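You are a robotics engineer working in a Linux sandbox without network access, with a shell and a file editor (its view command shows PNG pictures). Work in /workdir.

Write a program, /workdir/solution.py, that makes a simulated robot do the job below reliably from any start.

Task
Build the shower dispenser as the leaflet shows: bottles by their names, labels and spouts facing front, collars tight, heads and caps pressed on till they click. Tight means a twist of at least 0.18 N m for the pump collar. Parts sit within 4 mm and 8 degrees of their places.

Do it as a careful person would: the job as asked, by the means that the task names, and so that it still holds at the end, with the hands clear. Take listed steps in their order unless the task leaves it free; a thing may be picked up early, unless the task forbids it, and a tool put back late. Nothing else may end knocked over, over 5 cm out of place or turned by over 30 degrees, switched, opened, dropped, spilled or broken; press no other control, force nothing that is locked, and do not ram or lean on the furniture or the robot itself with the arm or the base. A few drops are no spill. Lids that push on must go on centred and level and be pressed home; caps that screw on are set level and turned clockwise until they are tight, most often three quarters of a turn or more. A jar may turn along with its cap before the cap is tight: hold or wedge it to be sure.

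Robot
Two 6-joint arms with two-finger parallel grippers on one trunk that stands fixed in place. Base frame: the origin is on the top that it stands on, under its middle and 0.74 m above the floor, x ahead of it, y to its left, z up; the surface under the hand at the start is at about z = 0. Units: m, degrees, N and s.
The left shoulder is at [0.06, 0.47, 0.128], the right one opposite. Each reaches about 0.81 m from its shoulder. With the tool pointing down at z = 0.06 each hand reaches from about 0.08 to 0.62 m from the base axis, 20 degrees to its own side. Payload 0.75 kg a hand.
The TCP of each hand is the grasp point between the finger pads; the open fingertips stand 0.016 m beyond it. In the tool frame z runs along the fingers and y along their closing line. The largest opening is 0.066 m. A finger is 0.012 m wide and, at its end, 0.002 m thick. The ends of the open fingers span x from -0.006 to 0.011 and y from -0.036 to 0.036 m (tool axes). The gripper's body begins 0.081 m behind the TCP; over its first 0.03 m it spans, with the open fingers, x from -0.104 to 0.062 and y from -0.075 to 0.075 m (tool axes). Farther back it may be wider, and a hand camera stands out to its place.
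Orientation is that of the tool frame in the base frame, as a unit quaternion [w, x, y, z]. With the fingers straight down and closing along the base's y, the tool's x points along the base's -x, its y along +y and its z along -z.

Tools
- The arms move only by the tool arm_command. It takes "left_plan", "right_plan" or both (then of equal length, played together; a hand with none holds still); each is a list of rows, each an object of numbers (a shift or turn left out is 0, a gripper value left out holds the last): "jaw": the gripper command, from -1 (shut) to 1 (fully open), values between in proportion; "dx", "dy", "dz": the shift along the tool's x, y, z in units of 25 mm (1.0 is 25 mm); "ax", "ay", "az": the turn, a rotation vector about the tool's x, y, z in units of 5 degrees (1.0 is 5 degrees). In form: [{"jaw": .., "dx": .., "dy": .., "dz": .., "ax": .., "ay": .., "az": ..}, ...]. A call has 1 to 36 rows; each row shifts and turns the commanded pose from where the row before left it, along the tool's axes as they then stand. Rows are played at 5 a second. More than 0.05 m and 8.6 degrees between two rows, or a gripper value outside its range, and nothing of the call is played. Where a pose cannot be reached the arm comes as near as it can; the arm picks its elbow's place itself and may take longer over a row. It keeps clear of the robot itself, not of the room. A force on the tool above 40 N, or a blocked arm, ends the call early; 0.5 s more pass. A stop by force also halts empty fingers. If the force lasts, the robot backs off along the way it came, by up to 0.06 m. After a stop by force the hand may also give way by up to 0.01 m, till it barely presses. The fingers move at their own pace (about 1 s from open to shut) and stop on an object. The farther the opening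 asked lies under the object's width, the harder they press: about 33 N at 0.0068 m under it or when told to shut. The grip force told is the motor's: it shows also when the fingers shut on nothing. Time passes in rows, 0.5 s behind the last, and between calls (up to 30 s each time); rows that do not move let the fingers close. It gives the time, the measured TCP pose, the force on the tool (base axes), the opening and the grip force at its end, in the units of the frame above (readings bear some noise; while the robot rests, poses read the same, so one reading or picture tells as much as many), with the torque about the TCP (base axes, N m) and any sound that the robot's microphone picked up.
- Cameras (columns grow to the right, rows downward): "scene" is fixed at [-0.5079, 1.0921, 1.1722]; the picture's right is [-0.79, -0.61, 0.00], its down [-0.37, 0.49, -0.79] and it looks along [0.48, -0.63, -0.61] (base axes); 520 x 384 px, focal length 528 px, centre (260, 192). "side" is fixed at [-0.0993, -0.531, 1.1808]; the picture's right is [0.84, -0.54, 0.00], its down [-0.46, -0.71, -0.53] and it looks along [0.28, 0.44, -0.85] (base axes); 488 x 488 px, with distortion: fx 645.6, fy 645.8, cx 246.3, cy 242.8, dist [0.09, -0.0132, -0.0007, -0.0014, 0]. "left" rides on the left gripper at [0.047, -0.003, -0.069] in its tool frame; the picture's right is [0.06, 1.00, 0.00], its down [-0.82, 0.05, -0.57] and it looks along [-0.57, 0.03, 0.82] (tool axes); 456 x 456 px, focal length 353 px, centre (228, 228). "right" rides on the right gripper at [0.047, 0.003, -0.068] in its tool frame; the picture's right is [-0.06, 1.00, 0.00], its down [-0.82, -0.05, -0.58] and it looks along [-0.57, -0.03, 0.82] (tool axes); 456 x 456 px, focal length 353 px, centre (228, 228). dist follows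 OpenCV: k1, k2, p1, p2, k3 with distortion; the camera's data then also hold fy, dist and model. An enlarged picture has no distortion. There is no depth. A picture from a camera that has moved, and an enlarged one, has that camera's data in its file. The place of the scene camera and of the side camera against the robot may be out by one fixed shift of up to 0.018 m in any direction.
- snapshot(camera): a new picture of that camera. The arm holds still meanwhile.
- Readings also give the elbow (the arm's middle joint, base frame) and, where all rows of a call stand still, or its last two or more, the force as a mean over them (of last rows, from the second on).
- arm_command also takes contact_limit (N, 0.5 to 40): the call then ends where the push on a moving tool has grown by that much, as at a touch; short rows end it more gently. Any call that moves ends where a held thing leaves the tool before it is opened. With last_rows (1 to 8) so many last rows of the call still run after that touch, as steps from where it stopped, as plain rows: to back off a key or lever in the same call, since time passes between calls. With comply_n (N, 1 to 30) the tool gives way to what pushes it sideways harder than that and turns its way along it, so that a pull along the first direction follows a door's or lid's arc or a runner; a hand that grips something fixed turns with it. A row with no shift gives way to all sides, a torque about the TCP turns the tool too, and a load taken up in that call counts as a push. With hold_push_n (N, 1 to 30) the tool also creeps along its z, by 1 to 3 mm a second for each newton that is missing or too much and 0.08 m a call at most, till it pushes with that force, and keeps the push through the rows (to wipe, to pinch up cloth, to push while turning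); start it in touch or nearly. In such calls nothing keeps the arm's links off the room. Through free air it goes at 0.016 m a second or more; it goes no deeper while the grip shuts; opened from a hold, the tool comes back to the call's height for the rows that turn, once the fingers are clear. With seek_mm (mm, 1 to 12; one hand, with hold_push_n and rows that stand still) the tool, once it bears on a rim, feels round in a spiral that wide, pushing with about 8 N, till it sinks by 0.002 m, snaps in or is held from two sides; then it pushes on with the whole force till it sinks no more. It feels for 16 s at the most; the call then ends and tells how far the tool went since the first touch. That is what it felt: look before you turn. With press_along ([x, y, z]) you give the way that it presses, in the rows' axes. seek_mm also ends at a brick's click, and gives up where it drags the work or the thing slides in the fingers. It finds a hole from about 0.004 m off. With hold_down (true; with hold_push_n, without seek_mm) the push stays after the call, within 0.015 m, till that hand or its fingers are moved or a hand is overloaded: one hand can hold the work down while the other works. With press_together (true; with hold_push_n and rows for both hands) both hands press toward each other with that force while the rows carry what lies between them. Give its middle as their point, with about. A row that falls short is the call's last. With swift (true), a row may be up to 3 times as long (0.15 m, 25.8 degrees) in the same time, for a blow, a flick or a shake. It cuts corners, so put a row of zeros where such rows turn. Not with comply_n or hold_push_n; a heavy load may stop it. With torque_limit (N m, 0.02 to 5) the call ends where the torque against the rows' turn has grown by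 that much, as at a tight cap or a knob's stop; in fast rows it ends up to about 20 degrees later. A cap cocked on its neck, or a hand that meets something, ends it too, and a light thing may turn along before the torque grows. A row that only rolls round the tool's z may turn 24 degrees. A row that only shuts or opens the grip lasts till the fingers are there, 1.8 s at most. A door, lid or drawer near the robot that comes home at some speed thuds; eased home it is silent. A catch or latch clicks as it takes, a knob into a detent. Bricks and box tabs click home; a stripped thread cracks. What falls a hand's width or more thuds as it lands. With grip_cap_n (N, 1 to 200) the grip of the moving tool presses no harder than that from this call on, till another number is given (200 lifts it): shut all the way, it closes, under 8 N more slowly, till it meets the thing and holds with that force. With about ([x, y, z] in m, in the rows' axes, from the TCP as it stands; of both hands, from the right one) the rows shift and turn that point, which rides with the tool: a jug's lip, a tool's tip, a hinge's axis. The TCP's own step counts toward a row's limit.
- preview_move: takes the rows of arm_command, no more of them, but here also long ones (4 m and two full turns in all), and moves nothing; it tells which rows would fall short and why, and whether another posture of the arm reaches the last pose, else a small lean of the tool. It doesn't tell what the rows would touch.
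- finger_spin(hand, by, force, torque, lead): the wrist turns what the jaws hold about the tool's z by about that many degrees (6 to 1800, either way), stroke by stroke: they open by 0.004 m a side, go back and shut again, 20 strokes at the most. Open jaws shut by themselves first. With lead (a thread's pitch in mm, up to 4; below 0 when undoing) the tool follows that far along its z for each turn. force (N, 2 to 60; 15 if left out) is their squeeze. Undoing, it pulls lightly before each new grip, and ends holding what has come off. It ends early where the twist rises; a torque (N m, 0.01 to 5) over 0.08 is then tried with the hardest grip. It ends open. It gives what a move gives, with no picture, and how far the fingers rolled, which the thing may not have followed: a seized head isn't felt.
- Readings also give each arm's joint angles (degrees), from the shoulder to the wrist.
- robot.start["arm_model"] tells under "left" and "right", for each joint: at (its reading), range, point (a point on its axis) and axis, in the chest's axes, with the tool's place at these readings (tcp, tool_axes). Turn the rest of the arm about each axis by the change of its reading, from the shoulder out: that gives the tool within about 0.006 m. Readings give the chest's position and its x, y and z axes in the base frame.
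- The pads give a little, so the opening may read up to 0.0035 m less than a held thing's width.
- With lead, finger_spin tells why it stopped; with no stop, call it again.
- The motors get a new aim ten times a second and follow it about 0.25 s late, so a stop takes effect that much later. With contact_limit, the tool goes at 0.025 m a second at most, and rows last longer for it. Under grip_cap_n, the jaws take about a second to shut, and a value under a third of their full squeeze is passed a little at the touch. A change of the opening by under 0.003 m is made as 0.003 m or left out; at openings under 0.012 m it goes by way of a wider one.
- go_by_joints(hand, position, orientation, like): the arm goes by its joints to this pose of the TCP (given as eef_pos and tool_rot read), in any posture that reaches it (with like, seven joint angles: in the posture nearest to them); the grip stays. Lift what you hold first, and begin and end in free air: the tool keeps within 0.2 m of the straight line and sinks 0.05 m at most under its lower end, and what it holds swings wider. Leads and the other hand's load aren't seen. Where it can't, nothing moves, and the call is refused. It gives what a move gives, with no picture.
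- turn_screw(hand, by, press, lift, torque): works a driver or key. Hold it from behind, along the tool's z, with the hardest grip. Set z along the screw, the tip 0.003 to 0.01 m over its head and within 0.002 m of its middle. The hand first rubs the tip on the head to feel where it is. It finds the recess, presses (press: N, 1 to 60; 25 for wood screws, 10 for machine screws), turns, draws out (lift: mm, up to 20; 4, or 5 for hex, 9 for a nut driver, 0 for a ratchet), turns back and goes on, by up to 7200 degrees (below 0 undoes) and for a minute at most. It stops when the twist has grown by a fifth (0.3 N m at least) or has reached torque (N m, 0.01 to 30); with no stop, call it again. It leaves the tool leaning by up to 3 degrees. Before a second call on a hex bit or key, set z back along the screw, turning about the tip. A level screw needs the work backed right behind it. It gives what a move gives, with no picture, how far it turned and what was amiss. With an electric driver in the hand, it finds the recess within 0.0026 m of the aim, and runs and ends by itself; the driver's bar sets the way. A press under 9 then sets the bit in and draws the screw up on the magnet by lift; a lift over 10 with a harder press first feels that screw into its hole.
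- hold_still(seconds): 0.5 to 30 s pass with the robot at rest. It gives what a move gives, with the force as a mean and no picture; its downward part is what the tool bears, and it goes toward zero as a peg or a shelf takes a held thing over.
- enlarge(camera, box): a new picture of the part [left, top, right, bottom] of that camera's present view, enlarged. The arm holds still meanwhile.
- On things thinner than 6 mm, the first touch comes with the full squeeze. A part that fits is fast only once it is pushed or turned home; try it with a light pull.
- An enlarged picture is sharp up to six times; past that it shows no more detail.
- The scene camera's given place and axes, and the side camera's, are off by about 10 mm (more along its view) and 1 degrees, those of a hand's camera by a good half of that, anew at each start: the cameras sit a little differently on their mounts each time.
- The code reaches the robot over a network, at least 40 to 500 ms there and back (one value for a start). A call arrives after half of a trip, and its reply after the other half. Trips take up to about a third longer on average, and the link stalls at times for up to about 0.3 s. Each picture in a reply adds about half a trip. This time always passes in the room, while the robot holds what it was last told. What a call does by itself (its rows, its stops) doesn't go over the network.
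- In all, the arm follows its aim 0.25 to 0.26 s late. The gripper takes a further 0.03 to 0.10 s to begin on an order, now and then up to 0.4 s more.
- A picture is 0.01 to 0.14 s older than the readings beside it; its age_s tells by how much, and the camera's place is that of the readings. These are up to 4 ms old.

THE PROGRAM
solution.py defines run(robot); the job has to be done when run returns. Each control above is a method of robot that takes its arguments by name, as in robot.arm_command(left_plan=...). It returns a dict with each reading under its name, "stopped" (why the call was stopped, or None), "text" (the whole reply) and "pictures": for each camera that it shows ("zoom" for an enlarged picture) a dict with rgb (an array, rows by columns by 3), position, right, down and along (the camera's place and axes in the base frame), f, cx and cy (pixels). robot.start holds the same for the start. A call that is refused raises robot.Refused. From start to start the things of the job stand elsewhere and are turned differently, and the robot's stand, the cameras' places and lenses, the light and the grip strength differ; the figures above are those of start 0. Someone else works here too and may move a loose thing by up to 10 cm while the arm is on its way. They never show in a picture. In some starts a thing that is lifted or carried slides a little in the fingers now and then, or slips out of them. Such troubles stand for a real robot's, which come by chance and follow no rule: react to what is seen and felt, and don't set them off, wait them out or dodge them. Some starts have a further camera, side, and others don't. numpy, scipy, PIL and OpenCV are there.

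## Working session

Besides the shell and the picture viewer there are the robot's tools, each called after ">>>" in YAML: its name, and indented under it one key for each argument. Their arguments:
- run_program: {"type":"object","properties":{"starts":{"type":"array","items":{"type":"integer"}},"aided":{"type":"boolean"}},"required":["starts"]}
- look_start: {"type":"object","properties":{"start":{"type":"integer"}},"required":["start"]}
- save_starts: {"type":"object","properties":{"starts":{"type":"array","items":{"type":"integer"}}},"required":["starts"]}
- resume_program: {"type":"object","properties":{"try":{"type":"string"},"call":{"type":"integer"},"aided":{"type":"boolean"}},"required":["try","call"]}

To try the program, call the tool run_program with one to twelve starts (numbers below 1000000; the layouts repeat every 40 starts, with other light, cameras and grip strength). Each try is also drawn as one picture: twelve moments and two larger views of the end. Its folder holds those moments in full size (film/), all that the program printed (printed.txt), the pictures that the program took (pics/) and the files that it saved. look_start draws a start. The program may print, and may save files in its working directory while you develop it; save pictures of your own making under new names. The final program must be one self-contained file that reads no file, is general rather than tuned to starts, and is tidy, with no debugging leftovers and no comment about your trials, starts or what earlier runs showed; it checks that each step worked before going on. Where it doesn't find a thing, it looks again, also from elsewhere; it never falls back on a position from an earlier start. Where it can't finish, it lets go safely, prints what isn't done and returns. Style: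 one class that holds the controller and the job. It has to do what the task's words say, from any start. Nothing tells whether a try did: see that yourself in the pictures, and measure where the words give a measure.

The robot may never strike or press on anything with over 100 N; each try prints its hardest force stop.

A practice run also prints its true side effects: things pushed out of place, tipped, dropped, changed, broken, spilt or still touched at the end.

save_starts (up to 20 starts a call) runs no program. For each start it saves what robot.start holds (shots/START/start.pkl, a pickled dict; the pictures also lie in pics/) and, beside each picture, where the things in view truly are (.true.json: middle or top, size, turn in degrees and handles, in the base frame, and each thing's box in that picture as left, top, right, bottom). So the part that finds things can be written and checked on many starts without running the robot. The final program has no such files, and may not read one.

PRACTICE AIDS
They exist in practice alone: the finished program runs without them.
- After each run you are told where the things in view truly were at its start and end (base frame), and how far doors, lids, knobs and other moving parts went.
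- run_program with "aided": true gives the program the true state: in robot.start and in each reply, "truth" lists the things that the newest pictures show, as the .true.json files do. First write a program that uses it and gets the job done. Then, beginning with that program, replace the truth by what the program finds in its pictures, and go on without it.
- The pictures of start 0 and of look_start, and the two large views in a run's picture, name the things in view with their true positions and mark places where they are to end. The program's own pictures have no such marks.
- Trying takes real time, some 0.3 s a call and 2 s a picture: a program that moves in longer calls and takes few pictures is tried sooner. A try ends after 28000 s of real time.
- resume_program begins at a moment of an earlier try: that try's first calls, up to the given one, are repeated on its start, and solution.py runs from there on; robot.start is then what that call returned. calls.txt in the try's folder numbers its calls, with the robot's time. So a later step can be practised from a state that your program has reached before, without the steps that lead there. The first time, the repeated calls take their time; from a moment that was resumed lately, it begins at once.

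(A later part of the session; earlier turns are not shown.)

View /workdir/view/a.png

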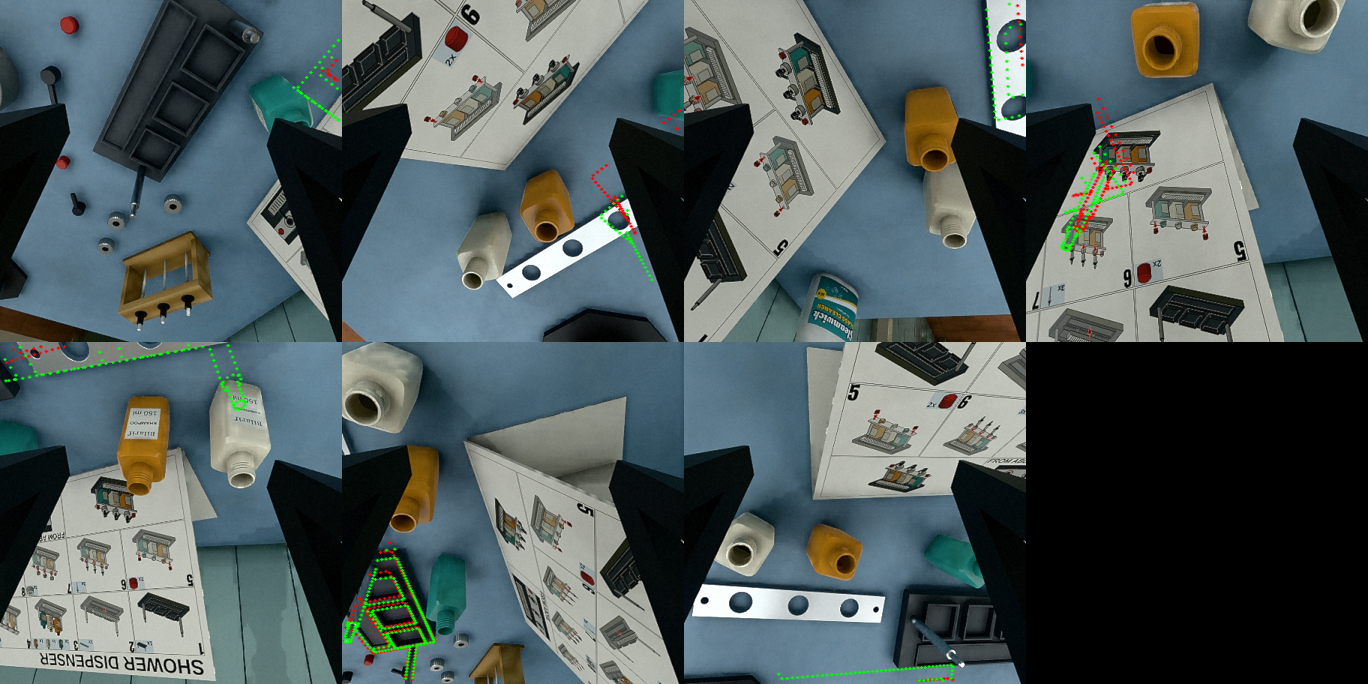

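```bash
cd /workdir && wc -l src/*.py && cat src/30_vision.py
```

```text
   11 src/00_head.py
  167 src/10_geometry.py
  137 src/20_shapes.py
   58 src/22_parts.py
   50 src/24_kinds.py
  220 src/30_vision.py
  216 src/32_search.py
   87 src/35_motion.py
  159 src/37_planning.py
  812 src/40_job.py
 1917 total

# ------------------------------------------------------------------ vision

TABLE_COLOUR = np.array([125, 155, 178], np.float32)


def camera_frame(picture):
    u, _, v = np.linalg.svd(np.c_[picture["right"], picture["down"], picture["along"]])
    return frame(u @ v, picture["position"])


def make_view(arm, picture, opening):
    """A hand camera's picture, with the motor angles and finger opening that go with it."""
    smooth = cv2.GaussianBlur(np.asarray(picture["rgb"], np.float32), (0, 0), 0.7)
    q = backward(at(*-arm.shoulder) @ camera_frame(picture) @ inverse(arm.mount))
    return place_view(Record(arm=arm, q=q, opening=opening, rgb=smooth, tone=np.log(smooth + 40),
                             f=picture["f"], centre=np.array([picture["cx"], picture["cy"]]) - 0.5,
                             colours=None))


def place_view(view):
    """Bring the view's pose, and the part of it that the fingers leave free, up to date."""
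    mount = camera_mount(view.arm)
    view.pose = tool_pose(view.arm, view.q) @ mount
    view.free = np.ones(view.rgb.shape[:2], np.uint8)
    for side in (1, -1):
        tip, root = finger_corners(view.opening, side)
        corners = pixels(view, apply(inverse(mount), np.vstack([tip, tip + 1.3 * (root - tip)])))
        cv2.fillConvexPoly(view.free, cv2.convexHull(corners.round().astype(np.int32)), 0)
    view.free = cv2.erode(view.free, np.ones((9, 9), np.uint8), borderValue=0)
    return view


def pixels(view, points):
    """Picture coordinates of points given in the camera's frame."""
    return points[..., :2] / np.maximum(points[..., 2:], 1e-3) * view.f + view.centre


def sample(image, where, method=cv2.INTER_LINEAR):
    where = where.astype(np.float32)
    return cv2.remap(image, where[..., 0], where[..., 1], method)


def visible_edges(view, form, pose, others=()):
    """Edge points of a shape that the view shows, with their pixels, normals and signs."""
    relative = inverse(view.pose) @ pose
    eye = inverse(relative)[:3, 3]
    edges = outline(form, eye)
    points = edges[:, :3]
    where = pixels(view, apply(relative, points))
    tangent = pixels(view, apply(relative, points + 1e-4 * edges[:, 3:6])) - where
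    normal = tangent[:, ::-1] * [1, -1] / (norm(tangent, axis=1, keepdims=True) + 1e-12)
    keep = (sample(view.free, where[None], cv2.INTER_NEAREST)[0] > 0)
    keep &= ~hidden(form, eye, points, -0.0001)
    for other, place in others:
        into = inverse(place) @ pose
        keep &= ~hidden(other, apply(into, eye), apply(into, points), 0.0005)
    return Record(index=np.flatnonzero(keep), points=points[keep], where=where[keep],
                  normal=normal[keep], sign=edges[keep, 6])


def nearest_edges(view, edges, reach):
    """For each edge point, how far along its normal the picture has an edge, and how clear a one."""
    steps = np.arange(-reach - 1, reach + 1.01, 0.5)
    across = edges.where[:, None] + edges.normal[:, None] * steps[:, None]
    along = edges.normal[:, None, ::-1] * [1, -1]
    profile = sum(sample(view.tone, across + k * along, cv2.INTER_CUBIC) for k in (-1.5, 0, 1.5)) / 3
    change = profile[:, 2:] - profile[:, :-2]
    inside = ((across > 3) & (across < np.array(view.free.shape[::-1]) - 4)).all(2)[:, 1:-1]
    strength = norm(change, axis=2) * (change.sum(2) * edges.sign[:, None] >= 0) * inside
    before, here, after = strength[:, :-2], strength[:, 1:-1], strength[:, 2:]
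    score = (here >= before) * (here > after) * here * np.exp(-0.5 * (steps[2:-2] / reach) ** 2)
    best = np.arange(len(score)), score.argmax(1)
    shift = 0.25 * (before - after)[best] / np.minimum((before - 2 * here + after)[best], -1e-6)
    found = score[best] > 0
    return (steps[2:-2][best[1]] + shift) * found, np.minimum(here[best] / 0.08, 1) * found


def fit(views, form, pose, spread, reaches=(6, 4, 3, 2, 2), others=(), prior=None, pivot=ORIGIN):
    """Move a shape until its edges lie on those in the views.

    spread is how far it may leave its prior pose along (m) and about (degrees) the axes of pivot,
    a frame fixed to it. The result's quality is the share of its visible edge points that were found.
    """
    prior = pose if prior is None else prior
    lever = np.array([untwist(inverse(pivot) @ twist(1e-6 * step) @ pivot) for step in np.eye(6)]) / 1e-6
    stiffness = lever / (np.r_[spread[:3], np.radians(spread[3:])] + 1e-6) ** 2 @ lever.T
    result = Record(pose=pose, quality=0.0, count=0, information=np.zeros((6, 6)))
    for reach in reaches:
        rows = [np.zeros((0, 8))]
        for view in views:
            edges = visible_edges(view, form, pose, others)
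            if len(edges.points):
                relative = inverse(view.pose) @ pose
                seen = apply(relative, edges.points)
                depth = -(edges.normal * seen[:, :2]).sum(1) / seen[:, 2]
                shift = np.c_[edges.normal, depth] * view.f / seen[:, 2:] @ relative[:3, :3]
                rows.append(np.column_stack([shift, np.cross(edges.points, shift),
                                             *nearest_edges(view, edges, reach)]))
        rows = np.vstack(rows)
        if len(rows) < 8:
            return result
        slope, gap, clear = rows[:, :6], rows[:, 6], rows[:, 7]
        away, step = untwist(inverse(prior) @ pose), np.zeros(6)
        for scale in (1, 0.6, 0.4, 0.3, 0.3):
            weighted = slope.T * clear / (1 + ((gap - slope @ step) / (scale * reach)) ** 2) ** 2
            step = solve(weighted @ slope + stiffness, weighted @ gap - stiffness @ away)
        pose = pose @ twist(step)
        result = Record(pose=pose, quality=np.mean(clear * (abs(gap - slope @ step) < 0.4 * reach)),
                        count=len(rows), information=weighted @ slope)
    return result


def edge_maps(view):
    """How much of an edge the picture has at each pixel, for twelve directions."""
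    gx = cv2.Sobel(view.tone, cv2.CV_32F, 1, 0, scale=1 / 8)
    gy = cv2.Sobel(view.tone, cv2.CV_32F, 0, 1, scale=1 / 8)
    xx, xy, yy = (gx * gx).sum(2), (gx * gy).sum(2), (gy * gy).sum(2)
    direction = 0.5 * np.arctan2(2 * xy, xx - yy)
    strength = (xx + yy) / (xx + yy + 0.06**2) * view.free
    return [cv2.GaussianBlur(strength * (np.cos(direction - k * np.pi / 12) ** 12 - 0.25), (0, 0), 1.5)
            for k in range(12)]


def peaks(score, window):
    """Rows and columns of a map's local maxima, the highest first."""
    places = np.argwhere(score >= cv2.dilate(score, np.ones((window, window), np.uint8)))
    return places[np.argsort(-score[tuple(places.T)])]


def slide(view, form, poses, axes, reach, others=()):
    """Shift each pose along two axes to where its edges match the view; the best come first."""
    maps, scored = np.array(edge_maps(view)), []
    for pose in poses:
        edges = visible_edges(view, form, pose, others)
        if len(edges.points) >= 8:
            layers = (np.arctan2(*edges.normal.T[::-1]) * 12 / np.pi).round().astype(int) % 12
            seen = apply(inverse(view.pose) @ pose, edges.points).astype(np.float32)
            count = int(np.clip(1.4 * reach * view.f / np.median(seen[:, 2]), 3, 45))
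            shifts = np.dstack(np.meshgrid(*[np.linspace(-reach, reach, count)] * 2)) @ axes
            where = pixels(view, seen + np.float32(shifts @ view.pose[:3, :3])[:, :, None])
            where = where.round().astype(int).clip(0, np.array(view.free.shape[::-1]) - 1)
            score = maps[layers, where[..., 1], where[..., 0]].sum(2)
            scored += [(score[i, j], at(*shifts[i, j]) @ pose) for i, j in peaks(score, 5)[:4]]
    return [pose for _, pose in sorted(scored, key=lambda item: -item[0])]


def best_fit(view, form, starts, prior, spread, others=(), pivot=ORIGIN):
    depth = norm(apply(prior, form.bounds.mean(0)) - view.pose[:3, 3])
    fine = max(2, round(0.0008 * view.f / depth))
    fits = [fit([view], form, start, spread, (2 * fine, 2 * fine, fine + 1, fine, fine), others, prior, pivot)
            for start in [prior] + starts[:4]]
    return max(fits, key=lambda found: (found.quality + 0.03 * (found is fits[0])) * found.count**0.5)


def refit(view, form, pose, spread, others=()):
    """Fit a shape that stands near a pose, from the best starts that spread allows."""
    step = math.degrees(0.003 / abs(form.bounds[:, :2]).max())
    turns, rises = int(2 * spread[5] / step), int(2.1 * spread[2] / 0.003)
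    poses = [pose @ at(z=0.003 * i, yaw=step * k)
             for i in range(-rises, rises + 1) for k in range(-turns, turns + 1)]
    return best_fit(view, form, slide(view, form, poses, np.eye(3)[:2], 3 * spread[0], others),
                    pose, spread, others)


def table_colour(view):
    """The colour of the bare table in a view; it tells the view's light."""
    colours = view.rgb[::4, ::4][view.free[::4, ::4] > 0] + 1
    red, green, blue = colours.T
    bluish = colours[(blue > 1.1 * red) & (green > 1.04 * red) & (blue > 0.98 * green) & (green > 50)]
    return np.median(bluish, 0) if len(bluish) > 600 else TABLE_COLOUR


def sighting(q, view, found, slack=0.0003):
    """A fitted pose in the camera's frame, with its weight."""
    spread = 4 * inv(found.information + np.diag([1e2] * 3 + [1.0] * 3))
    spread += np.diag(np.repeat([slack, 4 * slack], 3) ** 2)
    return q, inverse(view.pose) @ found.pose, np.linalg.cholesky(inv(spread)).T


def sight_fingers(arm, views):
    """Find the camera's place on the hand from the fingers, which stay sharp in the mean picture."""
    mean = np.mean([view.rgb for view in views], 0)
    view = Record(tone=np.log(mean + 200) * 3, free=np.pad(np.ones_like(views[0].free)[8:, 8:], 4),
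                  f=views[0].f, centre=views[0].centre, pose=arm.mount)
    form = finger_shape(views[0].opening)
    found = max((fit([view], form, at(*arm.mount[:3, 2] * farther), (0.01,) * 3 + (0.3,) * 3,
                     (50, 30, 15, 8, 4, 3), prior=np.eye(4))
                 for farther in np.arange(-0.03, 0.031, 0.01)), key=lambda f: f.quality * f.count)
    return sighting(None, view, found, 0.0005)


def sight_base(view, guess, rough):
    """Fit the base freely in one view."""
    starts = [guess]
    if rough:
        toward = (guess[:3, 3] - view.pose[:3, 3]) / norm(guess[:3, 3] - view.pose[:3, 3])
        starts = slide(view, BASE, [at(*toward * nearer) @ guess @ turn(2, yaw)
                                    for yaw in np.arange(-6, 7, 2)
                                    for nearer in np.arange(-0.03, 0.031, 0.01)],
                       view.pose[:3, :2].T, 0.024)[:6]
    return max((fit([view], BASE, start, (0.03,) * 3 + (6,) * 3, (6, 6, 4, 4, 3, 2, 2))
                for start in starts or [guess]), key=lambda found: found.quality)


def spot_base(views):
    """Where the dark grey base is, roughly, and the view that shows it best."""
    xs, ys = np.arange(0.1, 0.45, 0.004), np.arange(-0.35, 0.35, 0.004)
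    grid = np.stack([*np.meshgrid(xs, ys, indexing="ij"), np.full((len(xs), len(ys)), 0.02)], -1)
    best = []
    for view in views:
        tone = np.log((view.rgb + 5) / (table_colour(view) + 5))
        warmth = tone[..., 0] - tone[..., 2]
        grey = ((warmth > 0.17) & (warmth < 0.8) & (tone[..., 1] < -0.3)).astype(np.float32)
        above = sample((grey - 0.5) * view.free, pixels(view, apply(inverse(view.pose), grid)))
        score = cv2.blur(above, (62, 29)) - 0.78 * cv2.blur(above, (72, 39))
        x, y, _ = grid[np.unravel_index(score.argmax(), score.shape)]
        best.append((score.max(), at(x + 0.02, y), view))
    return max(best, key=lambda item: item[0])[1:]
```

```bash
cd /workdir && cat src/32_search.py && cat dev/c1.py
```

```text
# --------------------------------------------------------------- searching

TABLE = np.array([[-0.15, -0.58], [0.66, 0.7]])
CELL = 0.0025


def filled(mask, growth=1):
    """A mask without holes; a patch is made convex if it grows less than so many times by that."""
    mask = cv2.morphologyEx(mask.astype(np.uint8), cv2.MORPH_OPEN, np.ones((2, 2), np.uint8))
    for patch in cv2.findContours(mask, cv2.RETR_EXTERNAL, cv2.CHAIN_APPROX_SIMPLE)[0]:
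        hull = cv2.convexHull(patch)
        cv2.fillPoly(mask, [hull if cv2.contourArea(hull) < growth * cv2.contourArea(patch) else patch], 1)
    return mask


def colour_mask(view, colour):
    if view.colours is None:
        red, green, blue = np.moveaxis(np.log((view.rgb + 5) / (table_colour(view) + 5)), 2, 0)
        grey = (red - blue > 0.18) & (red - blue < 0.8)
        view.colours = {
            "pale": filled(grey & (green > -0.35)),
            "amber": filled((green - blue > 0.45) & (red - green > 0.25) & (red > -0.7), 2),
            "teal": filled(red - green < -0.4, 2),
            "red": (red - green > 0.55) & (green - blue < 0.8 * (red - green)),
            "black": (green < -0.6) & (abs(red - green) < 0.6) & (green - blue < 0.45) | grey & (green < -0.35)}
    return np.float32(view.colours[colour] * view.free)


def plane(xs, ys, z):
    return np.float32(np.dstack([*np.meshgrid(xs, ys, indexing="ij"), np.full((len(xs), len(ys)), z)]))


def evidence(views, colour, points):
    """For each point of a map, the share of the views in which it has a colour."""
    coloured, seen = 0, 0.1
    for view in views:
        local = apply(np.float32(inverse(view.pose)), points)
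        where, weight = pixels(view, local), 0.1 / (local**2).sum(-1)
        coloured += weight * sample(colour_mask(view, colour), where)
        seen += weight * sample(np.float32(view.free), where)
    return coloured / seen


def stencil(form, points):
    """Weights for points that set what lies inside a shape against what lies around it."""
    gap = distance(form, points)
    inside, around = gap < 0.0005, (gap > 0.002) & (gap < 0.012)
    return inside / max(inside.sum(), 1) - around / around.sum()


def spot(views, kind, stance, region):
    """Poses in a region at which a thing would match the colours seen, the likeliest first."""
    xs, ys = (np.arange(low, high, CELL) for low, high in region.T)
    corners = apply(stance, list(itertools.product(*kind.form.bounds.T)))
    top, radius = corners[:, 2].max(), norm(corners[:, :2], axis=1).max() + 0.012
    span = CELL * np.arange(-int(radius / CELL), int(radius / CELL) + 1)
    turns = [turn(2, yaw) @ stance for yaw in np.arange(*kind.yaws, math.degrees(0.008 / radius))]
    levels = [0.8 * top] if top < 0.03 else [0.005, 0.7 * top] if top < 0.2 else [0.002]
    scores = np.zeros((len(turns), len(xs), len(ys)), np.float32)
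    for z in levels:
        above = evidence(views, kind.colour, plane(xs, ys, z))
        for score, pose in zip(scores, turns):
            points = apply(inverse(pose), plane(span, span, z)).reshape(-1, 3)
            pattern = (stencil(kind.form, points) + stencil(kind.coloured, points)) / 2
            score += cv2.filter2D(above, -1, pattern.reshape(len(span), -1) / len(levels),
                                  borderType=cv2.BORDER_CONSTANT)
    best = scores.max(0)
    return [at(xs[i], ys[j]) @ turns[scores[:, i, j].argmax()]
            for i, j in peaks(best, 11)[:40] if best[i, j] > 0.15]


def filling(form, step=0.004):
    """Points spread through a shape's solids."""
    step = max(step, np.prod(np.ptp(form.bounds, axis=0)) ** (1 / 3) / 10)
    points = np.array(list(itertools.product(*[np.arange(low + step / 2, high, step)
                                               for low, high in form.bounds.T])))
    return points[distance(form, points) < 0]


def best_views(views, form, pose, others, count):
    """The views that show most of a shape, and largest."""
    def worth(view):
        shown = len(visible_edges(view, form, pose, others).points)
        return shown**2 / norm(view.pose[:3, 3] - pose[:3, 3])
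    return sorted(views, key=worth, reverse=True)[:count]


def contrast(view, kind, pose, others):
    """By how much a thing's colour is commoner within its silhouette than around it."""
    corners = apply(inverse(view.pose) @ pose, list(itertools.product(*kind.form.bounds.T)))
    depth, where = corners[:, 2].mean(), pixels(view, corners)
    rim = 0.008 * view.f / max(depth, 0.02)
    window = np.clip([where.min(0) - rim, where.max(0) + rim], 0, view.free.shape[::-1])
    where = np.dstack(np.meshgrid(*np.linspace(*window, 50).T))
    rays = np.c_[((where - view.centre) / view.f).reshape(-1, 2), np.ones(2500)]

    def hits(form, place, length, margin):
        into = inverse(place) @ view.pose
        return hidden(form, into[:3, 3], apply(into, rays * length), margin)

    free = sample(view.free, where, cv2.INTER_NEAREST).ravel() > 0
    whole = hits(kind.coloured, pose, 2, -0.0005)
    inside, around = whole & free, hits(kind.form, pose, 2, 0.007) & ~hits(kind.form, pose, 2, 0.002) & free
    for form, place in others:
        inside &= ~hits(form, place, 0.9 * depth, 0)
        around &= ~hits(form, place, 2, 0.002)
    coloured = sample(colour_mask(view, kind.colour), where).ravel()
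    return (coloured @ inside / max(inside.sum(), 0.3 * whole.sum(), 1)
            - (coloured @ around + 2) / (around.sum() + 8))


def overhang(view, kind, pose, others):
    """How far the colour of a long, flat part lies along its length from where a pose has it."""
    (_, low, _), (half, high, top) = kind.form.bounds
    if high - low < 0.1 or top > 0.03:
        return 0.0
    shifts, ys = np.arange(-0.11, 0.11, 0.002), np.arange(low - 0.11, high + 0.11, 0.002)
    eye, points = view.pose[:3, 3], apply(pose, plane([-0.8 * half, 0.8 * half], ys, top).reshape(-1, 3))
    where = pixels(view, apply(inverse(view.pose), points))[None]
    votes = ((2 * sample(colour_mask(view, kind.colour), where) - 1) * sample(view.free, where))[0]
    for form, place in others:
        votes *= ~hidden(form, apply(inverse(place), eye), apply(inverse(place), 2 * points - eye), 0.003)
    votes = votes.reshape(2, -1).mean(0)
    return max(shifts, key=lambda shift: votes[(ys > low + shift) & (ys < high + shift)].sum() - 50 * abs(shift))


def examine(view, kind, pose, others, slack=0.003):
    """Fit a thing that lies near a pose, and tell from edges and colour how sure it is."""
    swing = min(slack / abs(kind.form.bounds[:, :2]).max(), 0.15) * (kind.period > 90)
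    spread = (slack, slack, 0.0012, 0.3, 0.3, math.degrees(swing))
    found = refit(view, kind.form, pose, spread, others)
    if abs(shift := overhang(view, kind, found.pose, others)) > 0.005:
        found = refit(view, kind.form, found.pose @ at(y=shift), (0.001, 0.001, *spread[2:]), others)
    found.cover = contrast(view, kind, found.pose, others) if kind.colour else found.quality + 0.25
    found.sure = max(found.cover, 0) * min(found.quality + 0.4, 1)
    return found


def in_fingers(view, kind, tool, in_hand):
    """Fit a held part, which may have slid down between the pads or swung about them; a head may
    also have rolled."""
    def swung(angles):
        drops = np.arange(0, min(kind.form.bounds[1, 2] - kind.tip, 0.03), 0.012)
        return [at(z=-drop) @ tool @ at(*PADS) @ turn(1, angle) @ at(*-PADS) @ in_hand
                for angle in angles for drop in drops]

    def fitted(start, swing):
        spread = (0.001, 0.0007, 0.001, 0.3, swing, 1)
        return best_fit(view, kind.form, [], start, spread, pivot=inverse(start) @ tool @ at(*PADS))

    best = fitted(tool @ in_hand, 0.7)
    rolled = [tool @ in_hand @ turn(2, yaw) for yaw in range(-30, 31, 3) if kind is PUMP_HEAD]
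    for poses in (rolled + swung(range(-24, 25, 4)), swung(range(-96, 97, 6))):
        moved = [fitted(start, 3) for start in slide(view, kind.form, poses, tool[:3, [0, 2]].T, 0.009)[:6]]
        best = max([best] + moved, key=lambda found: found.quality + 0.13 * (found is best))
        if best.quality > 0.55:
            break
    return best


def room_around(form, pose, others):
    points = apply(pose, filling(form))
    return clearances(others, [np.c_[points, np.zeros(len(points))]])[0]


def surest(views, kind, pose, others):
    """The best match near a pose in two views, or in more of them while it is doubtful."""
    matches = []
    for view in best_views(views, kind.form, pose, others, 4):
        if len(matches) < 2 or 0.35 < max(match.sure for match in matches) < 0.8:
            matches.append(examine(view, kind, pose, others))
    return max(matches, key=lambda match: match.sure)


def find(views, kind, others, count=1, region=TABLE, least=0.55):
    """The poses of up to so many things of a kind, where no other known thing stands."""
    found = []
    for stance in kind.stances:
        places = (pose for pose in spot(views, kind, stance, region)
                  if room_around(kind.form, pose, others) > -0.002)
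        for pose in itertools.islice(places, count + 11):
            if sum(match.sure > 0.8 for match in found) < count:
                found.append(surest(views, kind, pose, others))
    poses = []
    for match in sorted(found, key=lambda match: -match.sure):
        if match.sure > least and room_around(kind.form, match.pose, [(kind.form, p) for p in poses]) > 0:
            poses.append(match.pose)
    return poses[:count]


def lettering(view, pose, others):
    """How strongly a bottle's front shows the three lines of a label, and how well the view sees it."""
    heights = np.linspace(0.024, 0.067, 30)
    patch = apply(pose, plane(heights, np.linspace(-0.008, 0.008, 9), -0.0232)[..., ::-1])
    eye, where = view.pose[:3, 3], pixels(view, apply(inverse(view.pose), patch))
    sight = eye - patch.mean((0, 1))
    facing = -pose[:3, 0] @ sight / norm(sight)
    if facing < 0.17 or not sample(view.free, where, cv2.INTER_NEAREST).all() or any(
            hidden(form, apply(inverse(place), eye), apply(inverse(place), patch.reshape(-1, 3)), 0.004).any()
            for form, place in others):
        return 0.0, 0.0
    profile = np.log(sample(view.rgb, where).mean((1, 2)) + 5)
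    profile -= np.polyval(np.polyfit(heights, profile, 3), heights)
    return 2 * abs(np.mean(profile * np.exp(2j * np.pi * heights / 0.0148))), facing / norm(sight) ** 2


def label_marks(views, pose, others):
    """For each side of a bottle, 1 or more if it bears the label, near -1 if blank and 0 if unseen."""
    marks = []
    for side in SIDES:
        strength, worth = np.transpose([lettering(view, pose @ side, others) for view in views])
        weights = worth.clip(0, 6) ** 2 * ((worth > 2) | (worth > 1.2) & (strength > 0.024))
        marks.append(np.average(strength, weights=weights) / 0.016 - 1 if weights.any() else 0)
    return np.array(marks)
from rig import *
j=load(rundir(sys.argv[1])+'/cal.ck'); arm=j.arms[0]; V=[v for v in j.views if v.arm is arm]; print([v.n for v in V]); views,close=V[:6],V[6:-3]
print(arm.error); arm.error=0*ERROR_SPREAD; arm.sightings=[sight_fingers(arm,views)]; base=np.eye(4); calibrate(arm,base); print(arm.error[MOUNT])
guess,view=spot_base([place_view(v) for v in views[-2:]]); base=guess; [place_view(v) for v in close]; ims=[]
for rough,batch in ((True,[view]+close),(False,views+close)):
    G=[spot_base([v])[0] if rough else base for v in batch]; fits=[sight_base(v,g,rough) for v,g in zip(batch,G)]
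    for v,f,g in zip(batch,fits,G):
        print(v.n,pos(g),pos(f.pose),'q%.2f n%d'%(f.quality,f.count))
        if rough: ims.append(draw(v,BASE,f.pose,.75,draw(v,BASE,g,.75,col=(0,0,255))))
    arm.sightings[1:]=[sighting(v.q,v,f) for v,f in zip(batch,fits) if f.quality>.55 and f.count>130]
    calibrate(arm,base); base=at(*-arm.error[STAND][:2])@base; print(calibrate(arm,base).round(1)); [place_view(v) for v in V]
sheet(ims,4)
```

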